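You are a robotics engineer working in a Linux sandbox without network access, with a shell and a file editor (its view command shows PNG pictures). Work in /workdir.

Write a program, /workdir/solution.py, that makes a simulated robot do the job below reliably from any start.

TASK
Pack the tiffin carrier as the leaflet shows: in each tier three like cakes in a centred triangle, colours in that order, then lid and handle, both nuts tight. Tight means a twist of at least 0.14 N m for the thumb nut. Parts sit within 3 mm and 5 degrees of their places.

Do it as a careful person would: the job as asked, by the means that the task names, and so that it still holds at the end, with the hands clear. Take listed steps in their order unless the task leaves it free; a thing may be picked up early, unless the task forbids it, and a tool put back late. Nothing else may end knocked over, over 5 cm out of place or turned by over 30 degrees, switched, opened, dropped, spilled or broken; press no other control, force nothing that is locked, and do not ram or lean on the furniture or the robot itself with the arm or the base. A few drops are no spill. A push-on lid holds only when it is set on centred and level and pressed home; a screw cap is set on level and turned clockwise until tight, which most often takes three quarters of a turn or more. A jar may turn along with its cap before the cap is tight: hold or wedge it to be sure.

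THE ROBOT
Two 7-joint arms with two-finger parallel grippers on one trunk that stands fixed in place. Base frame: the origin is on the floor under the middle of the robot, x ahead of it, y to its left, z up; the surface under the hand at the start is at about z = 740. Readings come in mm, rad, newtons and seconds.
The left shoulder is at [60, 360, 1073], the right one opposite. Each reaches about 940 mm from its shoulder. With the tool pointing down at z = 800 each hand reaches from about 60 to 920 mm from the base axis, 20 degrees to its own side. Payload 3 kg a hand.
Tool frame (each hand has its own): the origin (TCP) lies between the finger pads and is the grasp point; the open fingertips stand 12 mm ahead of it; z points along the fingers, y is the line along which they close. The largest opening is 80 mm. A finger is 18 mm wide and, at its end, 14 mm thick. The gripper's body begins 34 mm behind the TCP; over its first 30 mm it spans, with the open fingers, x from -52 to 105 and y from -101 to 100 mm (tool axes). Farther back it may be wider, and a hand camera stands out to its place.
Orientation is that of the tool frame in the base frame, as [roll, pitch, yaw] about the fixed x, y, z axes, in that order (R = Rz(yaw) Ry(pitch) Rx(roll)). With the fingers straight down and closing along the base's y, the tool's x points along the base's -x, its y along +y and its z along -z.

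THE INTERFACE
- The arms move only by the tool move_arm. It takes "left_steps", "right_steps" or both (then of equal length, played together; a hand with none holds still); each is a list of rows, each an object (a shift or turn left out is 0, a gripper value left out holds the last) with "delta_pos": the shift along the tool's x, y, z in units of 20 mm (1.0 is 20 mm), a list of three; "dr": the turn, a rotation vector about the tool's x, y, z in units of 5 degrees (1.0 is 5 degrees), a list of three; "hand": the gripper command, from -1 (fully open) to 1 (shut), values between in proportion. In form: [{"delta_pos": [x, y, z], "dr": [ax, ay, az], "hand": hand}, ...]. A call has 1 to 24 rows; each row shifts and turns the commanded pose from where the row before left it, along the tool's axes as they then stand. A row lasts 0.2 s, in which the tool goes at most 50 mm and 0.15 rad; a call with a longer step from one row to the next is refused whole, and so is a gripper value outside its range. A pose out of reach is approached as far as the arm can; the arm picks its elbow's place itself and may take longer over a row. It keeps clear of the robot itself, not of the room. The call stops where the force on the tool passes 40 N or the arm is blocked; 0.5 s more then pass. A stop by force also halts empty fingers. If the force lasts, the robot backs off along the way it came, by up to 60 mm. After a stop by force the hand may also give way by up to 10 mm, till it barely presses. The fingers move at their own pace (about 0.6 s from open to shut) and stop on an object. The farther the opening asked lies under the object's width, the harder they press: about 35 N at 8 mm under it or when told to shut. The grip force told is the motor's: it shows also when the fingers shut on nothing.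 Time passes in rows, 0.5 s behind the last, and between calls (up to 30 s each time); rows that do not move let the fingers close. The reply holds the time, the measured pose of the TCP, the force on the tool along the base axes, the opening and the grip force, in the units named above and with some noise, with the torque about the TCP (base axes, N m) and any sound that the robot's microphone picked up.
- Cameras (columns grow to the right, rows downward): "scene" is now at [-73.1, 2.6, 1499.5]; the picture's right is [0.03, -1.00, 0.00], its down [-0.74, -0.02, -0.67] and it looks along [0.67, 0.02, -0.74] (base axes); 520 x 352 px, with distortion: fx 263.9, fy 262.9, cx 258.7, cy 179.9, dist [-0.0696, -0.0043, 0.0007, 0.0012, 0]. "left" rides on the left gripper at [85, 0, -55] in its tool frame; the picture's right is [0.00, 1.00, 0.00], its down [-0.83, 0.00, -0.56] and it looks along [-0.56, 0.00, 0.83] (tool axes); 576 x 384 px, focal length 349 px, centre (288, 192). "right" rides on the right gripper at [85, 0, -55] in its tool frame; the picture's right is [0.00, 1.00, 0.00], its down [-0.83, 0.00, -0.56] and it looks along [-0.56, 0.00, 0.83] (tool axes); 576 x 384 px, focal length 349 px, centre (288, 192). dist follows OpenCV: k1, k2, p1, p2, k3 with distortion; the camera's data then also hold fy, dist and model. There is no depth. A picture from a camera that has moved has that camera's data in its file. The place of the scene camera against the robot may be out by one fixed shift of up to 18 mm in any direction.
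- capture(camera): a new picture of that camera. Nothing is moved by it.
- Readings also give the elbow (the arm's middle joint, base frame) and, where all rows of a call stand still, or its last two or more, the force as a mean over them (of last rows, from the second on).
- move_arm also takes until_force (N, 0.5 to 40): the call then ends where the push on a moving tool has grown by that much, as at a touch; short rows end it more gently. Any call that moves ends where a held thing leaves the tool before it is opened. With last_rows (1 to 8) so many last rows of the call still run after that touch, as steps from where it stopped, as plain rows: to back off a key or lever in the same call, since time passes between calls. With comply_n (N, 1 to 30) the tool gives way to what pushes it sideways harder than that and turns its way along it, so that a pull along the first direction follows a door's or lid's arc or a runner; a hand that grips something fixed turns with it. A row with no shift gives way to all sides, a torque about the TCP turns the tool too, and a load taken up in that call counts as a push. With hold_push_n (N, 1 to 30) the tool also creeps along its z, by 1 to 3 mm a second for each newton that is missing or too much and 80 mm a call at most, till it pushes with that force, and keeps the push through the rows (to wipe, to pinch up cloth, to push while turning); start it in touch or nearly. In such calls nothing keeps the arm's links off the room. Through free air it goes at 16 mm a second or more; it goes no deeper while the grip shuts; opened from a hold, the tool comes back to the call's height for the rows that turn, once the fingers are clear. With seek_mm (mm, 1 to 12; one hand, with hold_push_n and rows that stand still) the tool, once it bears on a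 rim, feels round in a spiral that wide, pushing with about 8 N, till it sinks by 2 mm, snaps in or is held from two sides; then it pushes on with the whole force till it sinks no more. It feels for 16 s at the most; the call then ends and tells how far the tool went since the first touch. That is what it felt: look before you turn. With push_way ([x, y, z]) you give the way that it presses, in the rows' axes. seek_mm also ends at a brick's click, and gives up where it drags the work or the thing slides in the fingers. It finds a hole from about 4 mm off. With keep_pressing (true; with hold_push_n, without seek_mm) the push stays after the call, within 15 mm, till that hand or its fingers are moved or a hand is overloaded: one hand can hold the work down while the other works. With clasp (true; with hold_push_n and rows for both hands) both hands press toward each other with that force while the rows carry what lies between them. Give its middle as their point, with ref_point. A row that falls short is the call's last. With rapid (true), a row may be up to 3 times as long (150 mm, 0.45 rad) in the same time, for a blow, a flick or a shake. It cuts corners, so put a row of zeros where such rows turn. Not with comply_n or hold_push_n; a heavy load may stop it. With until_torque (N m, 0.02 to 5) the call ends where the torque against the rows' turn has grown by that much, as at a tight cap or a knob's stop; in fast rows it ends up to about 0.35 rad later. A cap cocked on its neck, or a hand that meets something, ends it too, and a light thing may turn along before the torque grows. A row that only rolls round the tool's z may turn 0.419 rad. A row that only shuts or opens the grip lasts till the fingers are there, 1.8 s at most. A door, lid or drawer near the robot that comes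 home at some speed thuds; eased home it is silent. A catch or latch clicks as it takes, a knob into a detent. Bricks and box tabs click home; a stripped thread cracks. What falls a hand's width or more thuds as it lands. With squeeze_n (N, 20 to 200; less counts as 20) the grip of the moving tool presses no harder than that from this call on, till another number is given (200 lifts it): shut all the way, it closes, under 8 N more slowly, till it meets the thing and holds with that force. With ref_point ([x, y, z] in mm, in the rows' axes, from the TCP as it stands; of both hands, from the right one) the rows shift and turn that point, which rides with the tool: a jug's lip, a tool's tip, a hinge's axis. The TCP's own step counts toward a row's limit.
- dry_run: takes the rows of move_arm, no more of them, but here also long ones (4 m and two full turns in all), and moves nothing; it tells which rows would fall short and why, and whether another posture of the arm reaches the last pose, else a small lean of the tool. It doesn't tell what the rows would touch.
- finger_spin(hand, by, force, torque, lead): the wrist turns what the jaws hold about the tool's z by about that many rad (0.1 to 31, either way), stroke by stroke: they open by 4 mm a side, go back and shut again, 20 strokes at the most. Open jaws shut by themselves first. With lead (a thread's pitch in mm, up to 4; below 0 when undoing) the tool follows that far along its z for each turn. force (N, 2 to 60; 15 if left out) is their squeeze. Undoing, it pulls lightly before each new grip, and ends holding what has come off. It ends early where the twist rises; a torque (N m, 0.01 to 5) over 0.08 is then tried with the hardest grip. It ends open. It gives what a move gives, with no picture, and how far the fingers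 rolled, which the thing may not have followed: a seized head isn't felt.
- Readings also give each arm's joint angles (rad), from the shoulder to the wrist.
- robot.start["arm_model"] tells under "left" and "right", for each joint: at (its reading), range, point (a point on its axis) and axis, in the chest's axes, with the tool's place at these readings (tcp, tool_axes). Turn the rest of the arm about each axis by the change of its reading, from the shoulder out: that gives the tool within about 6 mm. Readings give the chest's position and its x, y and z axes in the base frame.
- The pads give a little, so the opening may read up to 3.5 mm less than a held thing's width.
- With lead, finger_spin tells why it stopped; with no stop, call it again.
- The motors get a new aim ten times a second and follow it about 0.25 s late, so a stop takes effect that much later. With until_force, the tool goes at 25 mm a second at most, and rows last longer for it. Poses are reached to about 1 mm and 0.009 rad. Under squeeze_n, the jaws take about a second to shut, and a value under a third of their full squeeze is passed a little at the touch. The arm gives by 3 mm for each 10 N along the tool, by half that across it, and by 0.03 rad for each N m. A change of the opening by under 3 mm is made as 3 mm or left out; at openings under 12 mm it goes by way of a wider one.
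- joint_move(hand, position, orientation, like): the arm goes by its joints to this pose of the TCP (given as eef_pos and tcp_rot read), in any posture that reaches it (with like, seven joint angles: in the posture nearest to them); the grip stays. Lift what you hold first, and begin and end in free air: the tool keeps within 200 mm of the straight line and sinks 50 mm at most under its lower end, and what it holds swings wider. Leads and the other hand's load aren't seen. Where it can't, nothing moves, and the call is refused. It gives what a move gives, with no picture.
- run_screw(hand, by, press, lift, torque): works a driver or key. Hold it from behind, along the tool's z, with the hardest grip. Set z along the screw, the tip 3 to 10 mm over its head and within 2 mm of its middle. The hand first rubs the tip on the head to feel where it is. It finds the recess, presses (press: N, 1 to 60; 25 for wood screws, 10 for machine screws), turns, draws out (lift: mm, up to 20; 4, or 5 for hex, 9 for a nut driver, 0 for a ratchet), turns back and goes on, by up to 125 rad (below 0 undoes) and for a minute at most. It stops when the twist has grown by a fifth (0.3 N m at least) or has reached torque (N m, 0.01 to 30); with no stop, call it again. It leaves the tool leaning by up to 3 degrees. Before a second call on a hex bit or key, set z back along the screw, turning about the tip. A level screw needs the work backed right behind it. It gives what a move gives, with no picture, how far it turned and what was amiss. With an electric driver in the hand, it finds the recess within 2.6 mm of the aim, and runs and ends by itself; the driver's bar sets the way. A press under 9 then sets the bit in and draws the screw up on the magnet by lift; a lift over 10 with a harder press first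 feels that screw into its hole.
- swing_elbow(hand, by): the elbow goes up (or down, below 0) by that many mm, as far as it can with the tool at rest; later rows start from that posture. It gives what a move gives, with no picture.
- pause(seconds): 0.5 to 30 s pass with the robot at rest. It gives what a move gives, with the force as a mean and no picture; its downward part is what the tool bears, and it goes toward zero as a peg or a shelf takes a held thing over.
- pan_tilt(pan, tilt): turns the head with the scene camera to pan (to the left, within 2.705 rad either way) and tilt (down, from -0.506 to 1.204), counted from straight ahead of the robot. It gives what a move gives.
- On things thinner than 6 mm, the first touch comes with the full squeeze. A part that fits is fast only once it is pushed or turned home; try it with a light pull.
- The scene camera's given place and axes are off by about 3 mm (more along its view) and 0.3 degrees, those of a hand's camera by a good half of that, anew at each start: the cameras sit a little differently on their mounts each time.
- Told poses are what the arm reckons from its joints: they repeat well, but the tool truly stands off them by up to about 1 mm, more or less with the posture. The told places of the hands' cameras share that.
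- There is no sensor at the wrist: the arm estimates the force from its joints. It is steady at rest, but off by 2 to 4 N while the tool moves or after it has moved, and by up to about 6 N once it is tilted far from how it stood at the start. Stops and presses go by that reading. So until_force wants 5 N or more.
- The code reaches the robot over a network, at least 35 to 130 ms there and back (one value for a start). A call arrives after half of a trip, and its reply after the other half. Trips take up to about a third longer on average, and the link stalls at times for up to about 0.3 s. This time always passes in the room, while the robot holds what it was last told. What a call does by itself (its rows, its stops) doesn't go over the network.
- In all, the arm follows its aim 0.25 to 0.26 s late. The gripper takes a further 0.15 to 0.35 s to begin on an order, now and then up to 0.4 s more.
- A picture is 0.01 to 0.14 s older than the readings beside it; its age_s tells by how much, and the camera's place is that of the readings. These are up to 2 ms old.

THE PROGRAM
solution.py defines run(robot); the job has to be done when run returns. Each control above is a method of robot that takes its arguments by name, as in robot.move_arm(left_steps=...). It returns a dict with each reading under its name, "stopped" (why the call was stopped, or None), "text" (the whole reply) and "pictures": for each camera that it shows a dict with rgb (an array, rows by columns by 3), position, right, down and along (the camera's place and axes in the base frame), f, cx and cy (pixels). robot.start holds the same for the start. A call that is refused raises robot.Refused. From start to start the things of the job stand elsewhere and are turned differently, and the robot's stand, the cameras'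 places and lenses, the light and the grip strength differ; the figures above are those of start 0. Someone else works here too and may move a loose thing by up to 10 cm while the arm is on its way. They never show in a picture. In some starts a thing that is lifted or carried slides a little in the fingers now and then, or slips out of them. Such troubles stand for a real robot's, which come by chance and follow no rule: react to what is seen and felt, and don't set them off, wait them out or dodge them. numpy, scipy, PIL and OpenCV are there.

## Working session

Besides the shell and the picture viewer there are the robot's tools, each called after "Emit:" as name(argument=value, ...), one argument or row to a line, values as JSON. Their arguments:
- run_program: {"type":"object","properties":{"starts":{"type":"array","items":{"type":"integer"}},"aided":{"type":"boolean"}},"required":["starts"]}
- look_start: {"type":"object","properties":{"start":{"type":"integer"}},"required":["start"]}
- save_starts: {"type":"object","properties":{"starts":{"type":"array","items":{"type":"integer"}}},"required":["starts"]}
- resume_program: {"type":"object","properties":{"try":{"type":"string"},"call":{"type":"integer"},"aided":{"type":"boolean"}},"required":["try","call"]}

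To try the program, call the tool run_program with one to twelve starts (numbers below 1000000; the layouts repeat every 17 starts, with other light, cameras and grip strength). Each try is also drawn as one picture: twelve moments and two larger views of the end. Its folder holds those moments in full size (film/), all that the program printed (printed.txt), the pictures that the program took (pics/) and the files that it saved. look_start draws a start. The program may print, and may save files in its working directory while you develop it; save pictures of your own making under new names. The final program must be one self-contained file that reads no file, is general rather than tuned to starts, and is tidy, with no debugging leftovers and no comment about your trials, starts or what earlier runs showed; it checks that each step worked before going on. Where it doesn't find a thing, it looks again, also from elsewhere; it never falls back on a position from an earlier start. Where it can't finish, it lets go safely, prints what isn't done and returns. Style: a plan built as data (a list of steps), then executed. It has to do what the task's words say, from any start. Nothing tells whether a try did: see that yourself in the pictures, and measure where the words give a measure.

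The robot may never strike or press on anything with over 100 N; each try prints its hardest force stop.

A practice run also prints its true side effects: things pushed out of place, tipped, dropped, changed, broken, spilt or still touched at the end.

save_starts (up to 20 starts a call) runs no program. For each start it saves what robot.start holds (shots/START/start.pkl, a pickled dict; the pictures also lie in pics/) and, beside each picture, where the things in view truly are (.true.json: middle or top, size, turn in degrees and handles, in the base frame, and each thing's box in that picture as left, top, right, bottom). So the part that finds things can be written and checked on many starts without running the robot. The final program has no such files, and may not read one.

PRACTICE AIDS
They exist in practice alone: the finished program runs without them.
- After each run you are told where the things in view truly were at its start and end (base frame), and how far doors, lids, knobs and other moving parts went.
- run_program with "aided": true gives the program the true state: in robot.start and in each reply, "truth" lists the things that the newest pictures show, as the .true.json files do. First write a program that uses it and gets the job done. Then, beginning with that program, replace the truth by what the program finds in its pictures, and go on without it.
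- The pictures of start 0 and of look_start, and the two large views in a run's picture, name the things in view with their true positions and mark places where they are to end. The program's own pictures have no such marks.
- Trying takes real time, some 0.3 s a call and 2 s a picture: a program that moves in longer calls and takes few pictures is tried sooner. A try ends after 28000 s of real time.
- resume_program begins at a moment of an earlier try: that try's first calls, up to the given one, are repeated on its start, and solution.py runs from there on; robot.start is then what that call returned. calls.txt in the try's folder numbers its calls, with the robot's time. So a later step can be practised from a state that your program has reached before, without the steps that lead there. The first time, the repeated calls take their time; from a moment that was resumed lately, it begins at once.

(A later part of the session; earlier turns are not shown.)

```bash
cd /workdir && cat dev/p4_arm.py dev/p5_room.py
```

```text
# ---------------------------------------------------------------- the arms

CAMERA_PLACE, CAMERA_AXIS = vec(85, 0, -55), unit(vec(-85, 0, 125))
UPPER_ARM, FOREARM, FULL_STRETCH, ELBOW_KINK = 326.6, 392.8, 713.0, math.radians(12)
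ELBOW_UP = [0.0, -0.25, 0.0, 2.2, 0.0, 1.2, 0.0]
LOAD_ALARM, TOUCH = 'held thing left', 'force on the tool'


class Trouble(Exception):
    """Something went otherwise than planned."""


def viewing_pose(target, distance, heading, lean):
    """The tool pose from which the hand's camera looks straight at the target."""
    tool = tool_pose((0, 0, 0), heading, lean)
    return shifted(tool, target - carried(tool, CAMERA_PLACE + distance * CAMERA_AXIS))


class Arm:
    """One arm with its gripper and camera; both arms share the latest readings."""

    def __init__(self, robot, side, readings):
        self.robot, self.side, self.readings = robot, side, readings
        self.sign = 1 if side == 'left' else -1
        self.shoulder = vec(*readings['chest position']) + (60, 360 * self.sign, 0)
        self.mount, self.load, self.hold = np.zeros(6), None, None
        self.balance = colour_balance(View(readings['pictures'][side], self.pose, self.gap, self.mount, 1.0))

    def reading(self, name):
        return np.array(self.readings[f'{self.side}_{name}'], float)

    @property
    def pose(self):
        return pose(self.reading('eef_pos'), *np.degrees(self.reading('tcp_rot'))[::-1])

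    @property
    def place(self):
        return self.reading('eef_pos')

    @property
    def gap(self):
        return float(self.reading('finger_gap'))

    @property
    def holding(self):
        """Whether the readings show something between the fingers."""
        return self.gap > 1.2 and self.reading('grip_force') > 0.5

    @property
    def wound_up(self):
        """Whether the upper arm has crept round its own axis, which in the end drives the shoulder to its stop."""
        return abs(self.reading('joint angles')[2]) > 0.7

    def bearing_to(self, place):
        return bearing(place - self.shoulder)

    def wrist_turn(self, tool):
        """How far the wrist is turned from the middle of its range."""
        return wrap(heading_of(tool) - self.bearing_to(place_of(tool)) + 45 * self.sign)

    def wrist(self, tool, forearm=None):
        """The wrist's centre for a forearm that points this way; by default as near the shoulder as it can be."""
        flange, axes = carried(tool, (0, 0, -207)), tool[:3, :3]
        outward = bearing((flange - self.shoulder) @ axes)
        swerve = 0 if forearm is None else np.clip(wrap(bearing(forearm @ axes) - outward, 180), -35, 35)
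        return flange - 88 * axes @ toward(outward + swerve)

    def forearms(self, tool):
        """The ways that the forearm may point, as the arm swings its elbow to either side of upright."""
        wrist = self.wrist(tool)
        stretch, outward = norm(wrist - self.shoulder), unit(wrist - self.shoulder)
        dip = math.acos(min(1.0, (stretch ** 2 + FOREARM ** 2 - UPPER_ARM ** 2) / (2 * stretch * FOREARM))) + ELBOW_KINK
        upward = unit(UP - outward[2] * outward)
        sideways = np.cross(outward, upward)
        return [math.cos(dip) * outward - math.sin(dip) * unit(upward + swing * sideways) for swing in (-0.8, 0, 0.8)]

    def forearm_clearance(self, tool, cloud):
        """The least distance from the points to the forearm, whose joint stands out on the inner side."""
        least, wrist = np.inf, self.wrist(tool)
        tall = cloud[(cloud[:, 2] > max(TABLE + 10, wrist[2] - 110 - tilt_of(tool))) & (cloud[:, 0] < wrist[0] + 200)]
        for along in self.forearms(tool) if len(tall) else ():
            inward = self.sign * unit(np.cross(tool[:3, 2], along))
            local = (tall - self.wrist(tool, along)) @ np.c_[along, inward, np.cross(along, inward)]
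            least = min(least, norm(local - np.clip(local, (-FOREARM, 0, 0), (0, 100, 0))).min())
        return least - 59 - 0.08 * tilt_of(tool)

    def ease(self, tool):
        """The margin by which the pose is within reach, in mm or degrees; below zero it is not."""
        stretch = norm(self.wrist(tool) - self.shoulder)
        return min(FULL_STRETCH - stretch, stretch - 230 - 4 * tilt_of(tool), 152 - abs(self.wrist_turn(tool)))

    def within_reach(self, tool, margin=4.0):
        """The pose, drawn back toward the shoulder if the arm would be stretched there."""
        excess = norm(self.wrist(tool) - self.shoulder) + margin - FULL_STRETCH
        return shifted(tool, -1.2 * max(0, excess) * toward(self.bearing_to(place_of(tool))))

    def path(self, start, end, stride):
        """Poses from start to end in a straight line, the wrist turning the way that its range allows."""
        turn = self.wrist_turn(end) - self.wrist_turn(start)
        turn += self.bearing_to(place_of(end)) - self.bearing_to(place_of(start))
        swing = vec(*(place_of(end) - place_of(start)), 0, 0, math.radians(turn))
        tip = twist_between(np.eye(4), inverse(nudged(start, swing)) @ end)
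        angle = math.degrees(norm(swing[3:]) + norm(tip[3:]))
        count = math.ceil(max(norm(swing[:3]) / stride, angle / min(7.5, 1.0 + stride / 4), 1e-3))
        shares = np.arange(1, count + 1) / count
        return [nudged(start, share * swing) @ nudged(np.eye(4), share * tip) for share in shares]

    def rows(self, target, stride):
        """The rows that lead to the target, and a row of rest."""
        poses = [self.pose, *self.path(self.pose, target, stride)]
        steps = [twist_between(np.eye(4), inverse(here) @ there) for here, there in zip(poses, poses[1:])]
        return [{'delta_pos': (s[:3] / 20).tolist(), 'dr': (np.degrees(s[3:]) / 5).tolist()} for s in steps] + [{}]

    def call(self, control, **arguments):
        try:
            reply = getattr(self.robot, control)(**arguments)
        except self.robot.Refused as refusal:
            raise Trouble(f'{control} was refused: {refusal}') from refusal
        self.readings.update(reply)
        if self.load:
            self.load.pose = self.pose @ self.hold
        return reply

    def play(self, rows, **options):
        """Plays the rows; returns why they were cut short, or None."""
        size = math.ceil(len(rows) / math.ceil(len(rows) / 24))
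        for first in range(0, len(rows), size):
            reply = self.call('move_arm', **{f'{self.side}_steps': rows[first:first + size]}, **options)
            warnings = (key for key in reply if 'out of reach' in key or 'leant on' in key)
            reason = reply['stopped'] or next(warnings, None)
            if reason:
                return reason
        return None

    def follow(self, target, stride, **options):
        """Goes straight toward the target; returns the touch that ended the move, or None."""
        for _ in range(4):
            reason = self.play(self.rows(target, stride), **options)
            false_alarm = reason and LOAD_ALARM in reason and (self.holding or not self.load or self.load.kind in CAKES)
            if not false_alarm:
                break
        if reason and not ('until_force' in options and TOUCH in reason):
            raise Trouble(f'the {self.side} arm stopped short: {reason}')
        return reason

    def move(self, target, stride=40.0):
        self.follow(target, stride)
        if norm(self.place - place_of(target)) > 6:
            raise Trouble(f'the {self.side} arm did not arrive')

    def settle(self, target, within=0.5):
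        """Trims the pose until it is as near the target as the motors' steps allow."""
        for _ in range(5):
            error = twist_between(self.pose, target)
            if norm(error[:2]) < within and abs(error[2]) < 1 and math.degrees(norm(error[3:])) < 0.75 * within:
                return
            self.move(target, stride=8)

    def press(self, target, force, stride=3.0):
        """Goes slowly toward the target; returns whether a touch ended the move."""
        return self.follow(target, stride, until_force=force) is not None

    def unwind(self):
        self.call('joint_move', hand=self.side, position=self.place.tolist(),
                  orientation=self.reading('tcp_rot').tolist(), like=ELBOW_UP)

    def set_gap(self, gap):
        reason = self.play([{'hand': float(np.clip(1 - gap / 40, -1, 1))}, {}])
        if reason and LOAD_ALARM not in reason:
            raise Trouble(f'the {self.side} fingers stopped: {reason}')
        if reason:
            self.await_fingers(gap)

    def await_fingers(self, gap):
        """Waits until the fingers rest, at that opening or on something."""
        for _ in range(10):
            before = self.gap
            self.call('pause', seconds=0.6)
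            if abs(self.gap - before) < 0.4 and -1.5 < self.gap - gap < (np.inf if self.holding else 1.5):
                return

    def pinch(self, gap):
        """Closes on something soft until it is held lightly and steadily, a little tighter at each try.

        The jaws press hard if they meet a thing well short of the opening asked. So they come up
        to it with their shortest stroke, of 3 mm, which they make when asked for little over 2.
        """
        for opening in np.arange(gap, gap - 4, -0.8):
            self.set_gap(opening + 9)
            self.set_gap(opening + 2.7)
            self.play([{'hand': 1 - (self.gap - 2.2) / 40}, {}])
            felt = []
            for _ in range(3):
                self.call('pause', seconds=0.6)
                felt.append((self.gap, self.reading('grip_force')))
            gaps, forces = np.transpose(felt)
            if np.ptp(gaps) < 0.4 and 0.6 < forces.mean() < 4:
                return

    def take_up(self, thing):
        """Notes how the thing now sits in the hand."""
        self.load, self.hold = thing, inverse(self.pose) @ thing.pose

    def look(self):
        picture = self.robot.capture(camera=self.side)['pictures'][self.side]
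        return View(picture, self.pose, self.gap, self.mount, self.balance)


# ---------------------------------------------------------------- knowing the room

# How far a thing may be off in a fit: sideways, in height, in tilt and in yaw.
STANDING, CAKE_FREE = (5, 0.5, 0.1, 5), (5, 2, 0.1, 1)
SURVEY = {'left': (450, 170), 'right': (-360, -80)}


def refine(thing, views, screens):
    """Fits a thing that is known to within a few mm; returns whether the views bear it out."""
    views = [view for view in views if view.shows(thing.skin[::20]).mean() > 0.3]
    views = sorted(views, key=lambda view: norm(view.eye - thing.place))[:3]
    if not views:
        return False
    search(thing, views[:1], screens, side=6)
    turned_any_way = thing.kind.period and len(thing.kind.yaws) == 1
    trials = [Thing(thing.kind, thing.pose @ pose(yaw=turn)) for turn in ((0, 60, 120) if turned_any_way else (0,))]
    for trial in trials:
        if thing.kind.period:
            search(trial, views, screens, yaw=32 if turned_any_way else 4)
            search(trial, views[:1], screens, side=2, yaw=4)
        fit({trial: STANDING}, views, screens, view_spread=1.0 if len(views) > 1 else 0.1)
    best = max(trials, key=lambda trial: trial.support)
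    thing.pose, thing.support, thing.seen = best.pose, best.support, best.seen
    return thing.confirmed


def sighting(thing, view, screens, side=5.0):
    """A copy of the thing, fitted to one view."""
    found = Thing(thing.kind, thing.pose)
    search(found, [view], screens, side=side, yaw=2 * bool(thing.kind.period))
    fit({found: STANDING}, [view], screens)
    return found


class Room:
    """The things on the table as last seen, and the moves and looks that keep clear of them."""

    def __init__(self, robot):
        readings = dict(robot.start)
        self.arms = [Arm(robot, side, readings) for side in ('left', 'right')]
        self.things, self.packed, self.table_top = [], [], None

    def one(self, kind):
        for thing in self.things:
            if thing.kind is kind:
                return thing
        raise Trouble(f'the {kind.name} has not been found')

    def loose(self, kind):
        return [thing for thing in self.things if thing.kind is kind and thing not in self.packed]

    def packed_of(self, kind):
        return [thing for thing in self.packed if thing.kind is kind]

    def others(self, *ignored):
        return [thing for thing in self.things if thing not in ignored]

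    def cloud(self, *ignored):
        return np.vstack([thing.skin for thing in self.others(*ignored)] + [np.empty((0, 3))])

    def inside_table(self, place):
        """How far the place lies from the table's edge."""
        return cv2.pointPolygonTest(self.table_top, (float(place[0]), float(place[1])), True)

    def off_tray(self, place):
        """How far the place lies outside the tray's edge."""
        trays = [thing for thing in self.things if thing.kind is TRAY]
        column = [box(*((-half, half) for half in TRAY.shape[0].half[:2]), (-1000, 1000))]
        return min((distance_to(column, carried(inverse(tray.pose), place)) for tray in trays), default=np.inf)

    def on_tray_edge(self, thing):
        """Whether a cake may stand askew, partly on the tray and partly on the table."""
        return thing.kind in CAKES and -4 < self.off_tray(thing.place) < 22 and thing.place[2] < TABLE + 12

    def ground(self, thing):
        """Sets the height of a cake or a loose part to that of what it stands on."""
        if thing in self.packed and thing.kind not in CAKES:
            return
        level = TABLE + TRAY_TOP * np.clip((22 - self.off_tray(thing.place)) / 26, 0, 1) * (thing.kind in (*CAKES, NUT))
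        for tier in self.packed:
            if tier.kind in TIERS and thing.kind in CAKES and level_distance(tier.place, thing.place) < 60:
                level = tier.place[2] + TIER_FLOOR
        thing.pose[2, 3] = level

    @staticmethod
    def clearance(arm, tool, gap, cloud, enough=25.0):
        """The least distance from the hand and forearm to the points, counted up to `enough`."""
        near = carried(inverse(tool), cloud)
        (x, y, z), beyond = np.abs(near.T) - enough, near[:, 2] - enough
        by_fingers = (x < 11) & (y < gap / 2 + 27) & (beyond < 12)
        by_body = (x < 110) & (y < 110) & (beyond < -34)
        near = near[(by_fingers | by_body) & (z < 260)]
        least = distance_to(hand_shape(gap), near).min(initial=enough) if len(near) else enough
        return min(least, arm.forearm_clearance(tool, cloud))

    def travel(self, arm, target):
        """Up, across and down to the target, no higher than it takes to clear everything."""
        cloud = self.cloud(arm.load)

        def free(tool):
            if arm.load:
                near = carried(inverse(tool @ arm.hold), cloud)
                near = near[norm(near) < arm.load.kind.radius + 60]
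                if distance_to(arm.load.kind.shape, near).min(initial=np.inf) < 12:
                    return False
            return self.clearance(arm, tool, arm.gap, cloud) > 15

        lowest = min(arm.place[2], target[2, 3])
        if level_distance(arm.place, place_of(target)) > 40:
            hanging = arm.place[2] - arm.load.skin[:, 2].min() if arm.load else 12
            lowest = max(lowest, TABLE + TIER_RIM + 10 + hanging)
        for height in np.arange(lowest, max(lowest, 1080) + 1, 15):
            start, end = (arm.within_reach(raised(tool, max(0, height - tool[2, 3]))) for tool in (arm.pose, target))
            if all(free(tool) for tool in [end, start, *arm.path(start, end, 25)]):
                break
        corners = [start, end, target]
        way = arm.path(start, end, 25)
        if min(arm.ease(tool) for tool in way) < min(3, arm.ease(start), arm.ease(end)):
            corners[1:1] = [arm.within_reach(tool, 25) for tool in way[len(way) // 4::len(way) // 4 + 1]]
        for corner in corners:
            if norm(twist_between(arm.pose, corner) * (1, 1, 1, 100, 100, 100)) > 2.5:
                arm.move(corner, stride=25 if arm.load else 40)

    def park(self, arm):
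        rest = tool_pose((450, 520 * arm.sign, 1110))
        if norm(arm.place - place_of(rest)) > 20:
            self.travel(arm, rest)
        if arm.wound_up:
            arm.unwind()

    def make_way_for(self, arm):
        self.park(next(other for other in self.arms if other is not arm))

    def nearest_arm(self, place):
        return min(self.arms, key=lambda arm: norm(place - arm.shoulder))

    def look_at(self, arm, target, distance, aside=0.0, lean=-10.0):
        """A view of the target from about that distance and direction, counted from the arm's own side."""
        if arm.wound_up:
            self.park(arm)
        cloud = self.cloud(arm.load)
        changes = itertools.product((0, 40, 80, 140), span(90, 15), span(40, 8))
        for farther, turn, tip in sorted(changes, key=lambda c: 0.4 * c[0] + 0.5 * abs(c[1]) + abs(c[2])):
            tool = viewing_pose(target, distance + farther, arm.bearing_to(target) + aside + turn, lean + tip)
            if abs(lean + tip) < 36 and arm.ease(tool) > 18 and tool[2, 3] > TABLE + 70:
                if self.clearance(arm, tool, 80, cloud) > 20:
                    self.make_way_for(arm)
                    self.travel(arm, tool)
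                    if arm.gap < 70 and not arm.load:
                        arm.set_gap(80)
                    return arm.look()
        raise Trouble(f'the {arm.side} hand has no place to look from')

    def recognise(self, kind, chart, known, level=TABLE):
        """Yields the things of a kind that the chart shows apart from the known ones."""
        def plausible(thing):
            behind = any(thing.place[0] > other.place[0] + 60 for other in known if other.kind is LEAFLET)
            taken = any(other.distance(thing.place + 8 * UP) < 4 for other in known if other.kind is not TRAY)
            return not behind and not taken and self.inside_table(thing.place) > -20

        if not kind.edges:
            yield from chart.find(kind)
            return
        for thing in itertools.islice(filter(plausible, chart.find(kind, level)), STOCK.get(kind, 1) + 3):
            if level == TABLE:
                self.ground(thing)
            height = thing.place[2]
            if refine(thing, chart.views, known):
                thing.pose[2, 3] = height
                yield thing

    def survey(self, shift=(0, 0, 0)):
        """Looks over the whole table and notes all the things that are not packed yet."""
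        views = []
        for arm in self.arms:
            self.make_way_for(arm)
            arm.set_gap(80)
            outer, inner = SURVEY[arm.side]
            for x, y, lean in ((470, outer, -18), (700, outer, -8), (680, inner, -8), (470, inner, -18)):
                self.travel(arm, tool_pose(vec(x, y, 1105) + shift, 0, lean))
                views.append(arm.look())
        self.read_survey(views)

    def read_survey(self, views):
        chart = Chart(views, (260, -800), (1200, 840))
        bare = cv2.erode(np.uint8(chart.layer('table', TABLE) > 0.5), np.ones((5, 5)))
        contour = max(cv2.findContours(bare, cv2.RETR_EXTERNAL, cv2.CHAIN_APPROX_SIMPLE)[0], key=cv2.contourArea)
        self.table_top = np.float32(chart.low + chart.CELL * cv2.convexHull(contour))
        self.things = list(self.packed)
        for kind, count in STOCK.items():
            found = self.recognise(kind, chart, self.things)
            if kind in FALLEN:
                found = itertools.chain(found, self.recognise(FALLEN[kind], chart, self.things))
            for thing in itertools.islice(found, count - len(self.packed_of(kind))):
                self.things.append(thing)

    def missing(self):
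        found = Counter(thing.kind.name for thing in self.things)
        return [kind.name for kind, count in STOCK.items() if found[kind.name] < count]

    def locate(self, arm, thing):
        """Finds a loose thing anew, near where it was last seen; returns the view that shows it."""
        close = 190 + 1.2 * thing.kind.radius
        level = thing.place[2] if thing in self.packed else TABLE
        for distance, aside, lean in ((close, 30, -26), (380, 0, -10), (380, -70, -10)):
            view = self.look_at(arm, thing.place + 10 * UP, distance, aside * arm.sign, lean)
            chart = Chart([view], thing.place - 230, thing.place + 230)
            found = list(self.recognise(thing.kind, chart, self.others(thing), level))
            if found:
                where = min(found, key=lambda other: norm(other.place - thing.place)).pose
                reversed_ends = abs(wrap(yaw_of(where) - yaw_of(thing.pose))) > 90
                thing.pose = where @ pose(yaw=thing.kind.period * reversed_ends)
                return view
        raise Trouble(f'the {thing.kind.name} is not where it was')

    def find_moved(self, view, *ignored):
        """Looks for the loose things that this view should show plainly and does not; returns them."""
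        moved = [thing for thing in self.others(*self.packed, *ignored) if thing.kind.edges
                 and view.shows(thing.skin[::10], self.others(thing)).mean() > 0.85
                 and not sighting(thing, view, self.others(thing), side=7).confirmed]
        for thing in moved:
            LOG('moved?', self.arms[0], thing)  # DEV
            self.locate(self.nearest_arm(thing.place), thing)
        return moved
```

```bash
cd /workdir && cat dev/p6_hands.py
```

```text
# ---------------------------------------------------------------- taking and setting down

class Grip(namedtuple('Grip', 'opened shut held released fine rough play')):
    """How a kind of thing is gripped.

    The openings: to come down with, to ask for, the least and most to expect, and to let go with.
    The grasps, as tool poses in the thing's own frame: fine ones to pack it, rough ones only to fetch it.
    The play: how far the thing may slide and turn in the fingers, along and about the tool's axes.
    """

    @property
    def grasps(self):
        return self.fine + self.rough


Stance = namedtuple('Stance', 'cost tool')
Transfer = namedtuple('Transfer', 'cost arm tool gap goal')
Clearing = namedtuple('Clearing', 'cost aim blockers')
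FAR_LEANS = (14, 24, -14, -24, -35, -46)
EASY_REACH, ROD_REACH, OVER_RODS, NUT_GRIP, CAKE_DROP = 740.0, 770.0, ROD_TOP + 18, 15.5, 2.0
AS_IT_LIES, NEARLY_UPRIGHT = pose(), pose(3.4 * UP, roll=-18) @ inverse(ON_ITS_SIDE)


def from_above(height, leans, heading=0.0):
    return [tool_pose((height + min(2.5, 0.1 * abs(lean))) * UP - 0.1 * lean * toward(heading), heading, lean)
            for lean in leans]


def by_the_wall(radius, height, angles, leans):
    return [tool_pose(radius * toward(side * angle) + (height + 0.1 * abs(lean)) * UP, side * (angle + 90), lean)
            for angle in angles for side in (-1, 1) for lean in leans]


def cake_grip(height):
    off_centre = [shifted(tool, (x, 0, 0)) for x in (-3, 3) for tool in from_above(height, [0])]
    fine, rough = from_above(height, (0, 7, -7)) + off_centre, from_above(height - 1.5, FAR_LEANS)
    return Grip(52, 35.4, (29, 37), 41, fine, rough, (3.5, 0, 0, 0, 0, 0))


GRIPS = {
    FRAME: Grip(24, 0, (1.2, 7), 24, by_the_wall(63, 21.4, (45, 70, 90, 110, 135), [0]),
                by_the_wall(63, 21, (45, 70, 90, 110, 135), (14, -14)), None),
    **dict.fromkeys(TIERS, Grip(26, 0, (1.2, 7), 16, by_the_wall(62.5, 37, [63], [0]),
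                                by_the_wall(62.5, 37, (45, 81, 99, 135), (0, 14, -14)), (6, 1, 8, 0, 12, 5))),
    LID: Grip(56, 0, (29, 38), 52, from_above(28.5, [0]), from_above(28.5, FAR_LEANS), (6, 0.5, 8, 0, 12, 0)),
    HANDLE: Grip(80, 0, (69, 77), 80, from_above(27, (0, 14, -14), 90), from_above(27, FAR_LEANS, 90),
                 (6, 0.5, 14, 0, 15, 0)),
    FALLEN_HANDLE: Grip(80, 0, (69, 77), 80, [tool_pose((0, 27, 17.5), 90, -46), tool_pose((0, 27, 17.5), -90, 24)],
                        [tool_pose((0, 27, 16), heading, lean) for heading in (-90, 90) for lean in (0, 14, -14, -30)],
                        None),
    NUT: Grip(44, 0, (21, 29), 33, from_above(NUT_GRIP, [0]), from_above(NUT_GRIP, FAR_LEANS), (6, 0.5, 6, 0, 12, 0)),
    ANG_KU: cake_grip(19), PANDAN: cake_grip(22), APAM: cake_grip(22),
}


def cheapest(choices):
    return min(choices, key=lambda choice: choice.cost, default=None)


class Hands(Room):
    """Chooses arms and grasps, takes things and stands them on the table."""

    def __init__(self, robot):
        super().__init__(robot)
        self.chance, self.restlessness = np.random.default_rng(1), 0.0
        self.site, self.refusals = Thing(CARRIER, pose()), Counter()

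    def whim(self):
        """A small random cost after a setback, so that the same choice is not made over and over."""
        return self.chance.uniform(0, self.restlessness)

    @staticmethod
    def reachable(arm, kind, where, grasp):
        """Yields the tool poses for a grasp, over the turns that leave a thing at `where` looking the same."""
        headroom = carried(where @ grasp, HAND_CORNERS)[:, 2].min() - TABLE
        awkward = tilt_of(grasp) / 4 + 2 * max(0, 14 - headroom) + 2 * norm(grasp[:2, 3]) * (kind in CAKES)
        height = where[2, 3] - TABLE
        rise = max(60, OVER_RODS - height) if height > TRAY_TOP + 1 else 60
        for turn in range(0, 360, kind.period or 10) if headroom > 4 else ():
            tool = where @ pose(yaw=turn) @ grasp
            ease = min(arm.ease(tool), arm.ease(raised(tool, rise)))
            if ease > 1:
                stretch = max(0, 30 - ease) / 2 + 3 * max(0, 6 - ease)
                crossing = max(0, -arm.sign * tool[1, 3]) / 50
                yield Stance(awkward + stretch + abs(arm.wrist_turn(tool)) / 30 + crossing, tool)

    def approaches(self, thing):
        """All the arms and tool poses that could grip the thing if nothing stood around it."""
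        return [(arm, stance.tool) for grasp in GRIPS[thing.kind].grasps for arm in self.arms
                for stance in self.reachable(arm, thing.kind, thing.pose, grasp)]

    def movable(self, *ignored):
        return [thing for thing in self.others(*self.packed, *ignored)
                if thing.kind in GRIPS and thing.kind is not FRAME]

    def stance(self, arm, kind, where, grasp, gap, cloud):
        """The best tool pose for a grasp that keeps clear of the points, or None."""
        choices = [Stance(cost + self.whim(), tool) for cost, tool in self.reachable(arm, kind, where, grasp)]
        cloud = np.vstack([cloud, carried(where, kind.skin[kind.skin[:, 2] > TIER_RIM + 10])])
        cloud = cloud[(level_distance(cloud, place_of(where)) < 300) | (cloud[:, 2] > TABLE + 30)]
        clear = []
        for cost, tool in sorted(choices, key=lambda choice: choice.cost):
            if not clear or cost < cheapest(clear).cost:
                room = self.clearance(arm, tool, gap, cloud, enough=12)
                if room > 1.0:
                    clear.append(Stance(cost + 2 * (12 - room), tool))
        return cheapest(clear)

    def picks(self, thing, where, grasps, *gone):
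        """Yields the ways to grip a thing that stands at `where`, with the fingers less wide if need be."""
        grip, cloud = GRIPS[thing.kind], self.cloud(thing, *gone)
        for arm, grasp in itertools.product(self.arms, grasps):
            for penalty, gap in ((0, grip.opened), (30, grip.released)):
                pick = self.stance(arm, thing.kind, where, grasp, gap, cloud)
                if pick:
                    yield Transfer(pick.cost + penalty, arm, pick.tool, gap, None)
                    break

    def transfer(self, thing, where, goals, grasps, avoid=()):
        """The best way from `where` to the first of the goals that the thing can be taken to, or None."""
        picks = sorted(self.picks(thing, where, grasps), key=lambda pick: pick.cost)
        picks = [pick for arm in self.arms for pick in [pick for pick in picks if pick.arm is arm][:8]]
        cloud = np.vstack([self.cloud(thing), *avoid])
        for goal in goals if picks else ():
            ways = []
            for pick in picks:
                grasp = inverse(where) @ pick.tool
                put = self.stance(pick.arm, thing.kind, goal, grasp, GRIPS[thing.kind].released, cloud)
                if put:
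                    ways.append(pick._replace(cost=pick.cost + put.cost, goal=put.tool @ inverse(grasp)))
            if ways:
                return cheapest(ways)
        return None

    def free_spots(self, thing, arms):
        """Yields poses on the bare table within reach of these arms, roomy and near ones first."""
        grid = np.array([(x, y, TABLE) for x in range(360, 860, 20) for y in range(-700, 701, 20)])
        reach = np.max([level_distance(grid, arm.shoulder) for arm in arms], 0)
        taken = cKDTree(np.vstack([self.cloud(thing), self.site.skin])[:, :2])
        inside = np.array([self.inside_table(spot) for spot in grid]) - min(thing.kind.radius, 65)
        strain = np.maximum(0, 220 - level_distance(grid, self.site.place)) + np.maximum(0, reach - EASY_REACH + 40)
        foot, spots = np.unique((thing.kind.skin * (1, 1, 0) / 12).round() * 12, axis=0), []
        for turn in range(0, thing.kind.period or 1, 45):
            yaw = yaw_of(thing.pose) + turn
            covered = grid[:, None] + carried(pose(yaw=yaw), foot)
            room = np.minimum(taken.query(covered[..., :2], distance_upper_bound=70)[0].min(1), inside)
            cost = level_distance(grid, thing.place) + 3 * strain - 6 * np.minimum(room, 70)
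            spots += [(cost[k], grid[k], yaw) for k in np.flatnonzero((room > 16) & (reach < EASY_REACH + 60))]
        tried = []
        for _, place, yaw in sorted(spots, key=lambda spot: spot[0]):
            if all(norm(place - other) > 35 or yaw != turned for other, turned in tried):
                tried.append((place, yaw))
                yield pose(place, yaw)

    def hover(self, way, thing, earlier_view):
        """Measures the thing once more from just above it; returns whether it is still there."""
        arm, screens = way.arm, self.others(thing)
        self.make_way_for(arm)
        self.travel(arm, raised(way.tool, 50))
        arm.set_gap(way.gap)
        view = arm.look()
        found = sighting(thing, view, screens)
        LOG('under', arm, thing, found)  # DEV
        if not found.confirmed:
            return False
        if thing.kind in CAKES and level_distance(found.place, thing.place) < 5:
            fit({found: CAKE_FREE}, [view, earlier_view], screens, view_spread=0.15)
        elif norm(found.place - thing.place) < 3:
            fit({found: STANDING}, [view, earlier_view], screens, view_spread=0.3)
        thing.pose = found.pose
        self.ground(thing)
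        return True

    def take(self, thing, plan):
        """Finds the thing and grips it by the way that plan() gives; returns that way, or None if there is none."""
        way = plan()
        for looked_before in range(5):
            arm, known = way.arm if way else self.nearest_arm(thing.place), thing.place
            view = self.locate(arm, thing)
            if self.find_moved(view, thing) or not looked_before or norm(thing.place - known) > 6:
                way = plan()
            else:
                way = way._replace(tool=shifted(way.tool, thing.place - known))
            if not way:
                return None
            grasp = inverse(thing.pose) @ way.tool
            if way.arm is arm and self.hover(way, thing, view):
                self.close_on(arm, thing, thing.pose @ grasp)
                LOG('taken', arm, thing, way.cost)  # DEV
                return way
        raise Trouble(f'the {thing.kind.name} is not under the hand')

    def close_on(self, arm, thing, tool):
        # The frame's rim is so low that the inner finger has to creep down as far as the floor of the dish.
        short = 3 if thing.kind is FRAME else 0
        arm.settle(raised(tool, 28), within=1.0)
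        if arm.press(raised(tool, short), 8):
            raise Trouble(f'the fingers met something above the {thing.kind.name}')
        arm.settle(raised(tool, short), within=0.8)
        if short:
            arm.press(raised(tool, -0.1 * tilt_of(tool)), 6, stride=1.0)
        (arm.pinch if thing.kind in CAKES else arm.set_gap)(GRIPS[thing.kind].shut)
        arm.take_up(thing)
        if thing.kind in CAKES:
            arm.hold[1, 3] = 0
        self.check_grip(arm)

    @staticmethod
    def has_load(arm):
        """Whether the load is still in the hand; a cake may press so faintly that only a picture tells."""
        least, most = GRIPS[arm.load.kind].held
        if not least < arm.gap < most:
            return False
        return arm.holding or arm.load.kind in CAKES and sighting(arm.load, arm.look(), (), side=3).confirmed

    def check_grip(self, arm):
        if not self.has_load(arm):
            raise Trouble(f'the {arm.load.kind.name} is not in the hand')

    def lift(self, arm):
        arm.move(raised(arm.pose, 25), stride=10)
        self.check_grip(arm)

    def lower(self, arm, goal):
        """Lowers the load until it rests at the goal; a cake is too soft to be pressed down, and stops just short."""
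        tool = goal @ inverse(arm.hold)
        if arm.load.kind in CAKES:
            arm.settle(raised(tool, CAKE_DROP + 6))
            arm.settle(raised(tool, CAKE_DROP))
        elif not arm.press(raised(tool, 8), 10, stride=5):
            arm.settle(raised(tool, 8))
            arm.press(raised(tool, -8), 6, stride=1.5)

    @staticmethod
    def let_go(arm):
        released, arm.load = GRIPS[arm.load.kind].released, None
        arm.set_gap(released)
        arm.move(raised(arm.pose, 45), stride=12)

    def clear_way(self, thing, lanes):
        """If other loose things keep the hands from the thing, sets the fewest of them aside.

        `lanes` holds, for each thing that waits its turn, a measure of how well points keep out of the way to it.
        """
        near = self.movable(thing, *lanes)
        fixed, best = self.cloud(thing, *near), Clearing(np.inf, None, [])
        for arm, tool in self.approaches(thing):
            lane = functools.partial(self.clearance, arm, tool, GRIPS[thing.kind].opened)
            if best.cost and lane(fixed) > 3:
                blockers = [other for other in near if lane(other.skin) < 4]
                cost = sum(other.kind.radius + 100 * self.refusals[other.kind] + 10 * self.whim() for other in blockers)
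                best = cheapest([best, Clearing(cost and cost + 5 * max(0, 12 - arm.ease(tool)), lane, blockers)])
        for other in sorted(best.blockers, key=lambda other: other.place[0]):
            if best.aim(other.skin) < 4:
                self.set_aside(other, {**lanes, thing: best.aim})

    def set_aside(self, thing, lanes, suits=None, attitude=AS_IT_LIES):
        """Stands the thing on a free spot that suits the purpose, where the carrier will not hem it in."""
        def suitable(spot):
            clear = all(lane(carried(spot, thing.kind.skin)) > 12 for lane in lanes.values())
            return clear and (not suits or suits(spot))

        def spots():
            pickers = {pick.arm for pick in self.picks(thing, thing.pose, grasps)}
            for arms in [[arm] for arm in self.arms if arm in pickers] + [self.arms]:
                yield from itertools.islice(filter(suitable, self.free_spots(thing, arms)), 40)

        def plan():
            return self.transfer(thing, thing.pose, (spot @ attitude for spot in spots()), grasps, [self.site.skin])

        self.clear_way(thing, lanes)
        grasps = GRIPS[thing.kind].grasps if attitude is AS_IT_LIES else GRIPS[thing.kind].fine
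        way = plan()
        if way:
            self.find_moved(self.look_at(way.arm, place_of(way.goal), 380))
        way = self.take(thing, plan)
        if not way:
            self.refusals[thing.kind] += 1
            raise Trouble(f'there is no way to fetch the {thing.kind.name}')
        self.lift(way.arm)
        self.stand(way.arm, way.goal)

    def stand_up(self, fallen, kind):
        """Tips a thing that lies on its side so far back that it drops onto its foot when let go."""
        def tippable(where):
            return any(self.picks(fallen, where, GRIPS[fallen.kind].fine))

        if not tippable(fallen.pose):
            self.set_aside(fallen, {}, suits=tippable)
        self.set_aside(fallen, {}, attitude=NEARLY_UPRIGHT)
        standing = Thing(kind, levelled(fallen.pose @ ON_ITS_SIDE))
        self.things = [*self.others(fallen), standing]
        self.ground(standing)
        self.locate(self.nearest_arm(standing.place), standing)

    def stand(self, arm, goal):
        self.travel(arm, raised(goal @ inverse(arm.hold), 25))
        self.check_grip(arm)
        self.lower(arm, goal)
        self.let_go(arm)

    def free_hand(self, arm):
        """Stands whatever the hand still carries on the table, and takes the hand out of the way."""
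        load = arm.load
        if load and load.place[2] > TABLE + TRAY_TOP + 2 and (arm.holding or self.has_load(arm)):
            arm.move(raised(arm.pose, 15), stride=5)
            spots = (self.stance(arm, load.kind, spot, inverse(arm.hold), GRIPS[load.kind].released, self.cloud(load))
                     for spot in self.free_spots(load, [arm]))
            spot = next(filter(None, spots), None)
            if spot:
                self.stand(arm, spot.tool @ arm.hold)
        arm.load = None
        if arm.holding or load and load.kind in CAKES:
            arm.set_gap(arm.gap + 9)
        self.park(arm)

    def withdraw(self):
        for arm in sorted(self.arms, key=lambda arm: arm.place[2]):
            self.free_hand(arm)

    def calibrate(self, arm, thing):
        """Finds how the camera truly sits on the hand, by viewing a thing from several sides."""
        screens, middle = self.others(thing), thing.place + thing.kind.height / 3 * UP
        views = [self.look_at(arm, middle, 270, aside * arm.sign, lean)
                 for aside, lean in ((80, -12), (0, 15), (0, -25), (-90, -12), (-175, -12))]
        sightings = [sighting(thing, view, screens, side=10) for view in views]
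        correction = fit({thing: STANDING}, views, screens, view_spread=0.3, mount_spread=2,
                         drifts=[thing.place - seen.place for seen in sightings])
        if thing.support < 0.75:
            raise Trouble(f'the views of the {thing.kind.name} do not agree')
        arm.mount = arm.mount + correction
        LOG('mount', arm, arm.mount * [1, 1, 1, 57.3, 57.3, 57.3], thing)  # DEV


# ---------------------------------------------------------------- making room for the carrier

RODS = FRAME.skin[FRAME.skin[:, 2] > DISH_RIM + 1]
FRAME_OUTLINE = np.vstack([circle(65, 0, 36), *(circle(14, 0, 8, (x, 0)) for x in HOLES)])


def effort(start, end):
    """How far the frame's rim travels from one pose to another."""
    return norm(twist_between(start, end) * (1, 1, 0, 0, 0, 90))


def slide_poses(start, end):
    twist = twist_between(start, end)
    return [nudged(start, share * twist) for share in np.linspace(0, 1, int(effort(start, end) / 20) + 2)]


def track_of(start, end):
    """Points on the table that the frame passes over."""
    return np.vstack([carried(where, FRAME_OUTLINE) for where in slide_poses(start, end)])[:, :2]


def goals_around(start):
    return [shifted(start, (x, y, 0)) @ pose(yaw=turn)
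            for x in range(-300, 61, 20) for y in range(-360, 361, 20) for turn in (0, -45, 45, -90, 90)]


class Site(Hands):
    """Slides the frame, which is too heavy to be carried by its rim, to where the hands can work on it."""

    def within_grasp(self, thing):
        """A search for a lane by which a hand gets at the thing past given points, other loose things apart."""
        gap, fixed = GRIPS[thing.kind].opened, self.cloud(self.one(FRAME), *self.movable())
        lanes = [functools.partial(self.clearance, arm, tool, gap) for arm, tool in self.approaches(thing)]

        def lane_past(points):
            found = next((lane for lane in lanes if lane(points) > 8 and lane(fixed) > 3), None)
            lanes.sort(key=lambda lane: lane is not found)
            return found
        return lane_past

    def strain_at(self, site):
        """How much the arms would have to stretch for a carrier at this site."""
        centre, *rods = carried(site, [(x, 0, 0) for x in (0, *HOLES)])
        near, far = sorted(level_distance(centre, arm.shoulder) for arm in self.arms)
        rod = max(min(level_distance(rod, arm.shoulder) for arm in self.arms) for rod in rods)
        return 8 * max(0, far - EASY_REACH) + 15 * max(0, rod - ROD_REACH, near - EASY_REACH)

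    def slide_grip(self, goal, gone=(), margin=1.0):
        """The best grip that slides the frame all the way to the goal, once some things are gone; or None."""
        frame = self.one(FRAME)
        cloud, poses = self.cloud(frame, *gone), slide_poses(frame.pose, goal)

        def leads_there(pick):
            arm, tools = pick.arm, [where @ inverse(frame.pose) @ pick.tool for where in poses]
            wrist_flips = np.abs(np.diff([arm.wrist_turn(tool) for tool in tools])).max() > 90
            if wrist_flips or min(map(arm.ease, tools)) < 2 * margin:
                return False
            return all(self.clearance(arm, tool, pick.gap, np.vstack([cloud, carried(where, RODS)])) > margin
                       for tool, where in zip(tools, poses))

        picks = self.picks(frame, frame.pose, GRIPS[FRAME].grasps, *gone)
        return next(filter(leads_there, sorted(picks, key=lambda pick: pick.cost + tilt_of(pick.tool))), None)

    def plan_slide(self, lanes_past, strain, drawback):
        """The best goal for the frame, with the things on its track.

        strain(goal) and drawback(goal, those things) add to the cost of the slide itself.
        """
        frame, best = self.one(FRAME), Clearing(np.inf, self.one(FRAME).pose, [])
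        feet = {thing: cKDTree(thing.skin[:, :2]) for thing in self.others(frame)}
        yielding = {thing for thing, lane_past in lanes_past.items() if lane_past(frame.skin)}
        standing = track_of(frame.pose, frame.pose)
        margins = {thing: min(foot.query(standing)[0].min() - 1, 30 if thing in yielding else 14)
                   for thing, foot in feet.items()}
        goals = goals_around(frame.pose)
        efforts = np.array([effort(frame.pose, goal) for goal in goals])
        costs = efforts / 2 + 60 * (efforts > 1) + [strain(goal) + 10 * self.whim() for goal in goals]
        for cost, goal in sorted(zip(costs, goals), key=lambda choice: choice[0]):
            if cost >= best.cost:
                break
            track = track_of(frame.pose, goal)
            blockers = [thing for thing, foot in feet.items()
                        if foot.query(track, distance_upper_bound=30)[0].min() < margins[thing]]
            cost += sum(100 + 300 * self.refusals[thing.kind] for thing in blockers)
            if cost < best.cost and set(blockers) <= yielding and self.inside_table(place_of(goal)) > 100:
                cost += drawback(goal, blockers)
                if cost < best.cost and (effort(frame.pose, goal) < 1 or self.slide_grip(goal, blockers, margin=3.5)):
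                    best = Clearing(cost, goal, blockers)
        return best

    def plan_detour(self, lanes_past):
        """A slide to where neither the tray nor the leaflet stands between the frame and a good site."""
        frame = self.one(FRAME)
        fixtures = cKDTree(self.cloud(frame, *self.movable())[:, :2])

        def passable(start, end):
            return fixtures.query(track_of(start, end), distance_upper_bound=30)[0].min() > 20

        sites = sorted(goals_around(frame.pose), key=lambda site: self.strain_at(site) + effort(frame.pose, site) / 2)
        site = next((site for site in sites if passable(site, site)), frame.pose)
        return self.plan_slide(lanes_past, lambda _: 0, lambda goal, _: 0 if passable(goal, site) else np.inf)

    def slide_frame(self, slide, lanes):
        frame, start = self.one(FRAME), self.one(FRAME).pose
        if effort(start, slide.aim) < 1:
            return
        track = cKDTree(track_of(start, slide.aim))

        def off_track(points):
            return track.query(points[:, :2])[0].min() - 30

        for thing in sorted(slide.blockers, key=lambda thing: thing.place[0]):
            if off_track(thing.skin) < 0:
                self.set_aside(thing, {**lanes, frame: off_track})
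        way = self.take(frame, lambda: self.slide_grip(slide.aim) if effort(start, frame.pose) < 10 else None)
        if not way or min(off_track(thing.skin) for thing in self.others(frame)) < -28:
            raise Trouble('the frame cannot be slid as planned')
        for where in slide_poses(frame.pose, slide.aim):
            way.arm.move(where @ inverse(way.arm.hold), stride=8)
        self.let_go(way.arm)
        self.locate(way.arm, frame)

    def make_room(self):
        """Chooses the carrier's site and slides the frame there, having fetched what the carrier would hem in."""
        frame = self.one(FRAME)

        def hemmed_in(site, gone):
            carrier = carried(site, CARRIER.skin)
            return [thing for thing, lane_past in lanes_past.items()
                    if thing not in gone and not lane_past(carrier) and lane_past(carrier[:0])]

        def burden(site, gone):
            return sum(100 if lanes_past[thing](frame.skin) else 400 for thing in hemmed_in(site, gone))

        for rounds_left in range(9, -1, -1):
            lanes_past = {thing: self.within_grasp(thing) for thing in self.movable()}
            slide = self.plan_slide(lanes_past, self.strain_at, burden)
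            if rounds_left and self.strain_at(slide.aim) > 250:
                detour = self.plan_detour(lanes_past)
                if effort(frame.pose, detour.aim) > 1:
                    self.slide_frame(detour, {})
                    continue
            self.site = Thing(CARRIER, slide.aim)
            trapped = hemmed_in(slide.aim, slide.blockers)
            thing = min(trapped, key=lambda thing: not lanes_past[thing](frame.skin), default=None)
            if not thing or not rounds_left:
                break
            lane_past = lanes_past[thing]
            siding = self.plan_slide(lanes_past, lambda _: 0,
                                     lambda goal, _: 0 if lane_past(carried(goal, FRAME.skin)) else np.inf)
            self.slide_frame(siding, {thing: lane_past(carried(siding.aim, FRAME.skin))})
            self.set_aside(thing, {})
        self.slide_frame(slide, {})
```

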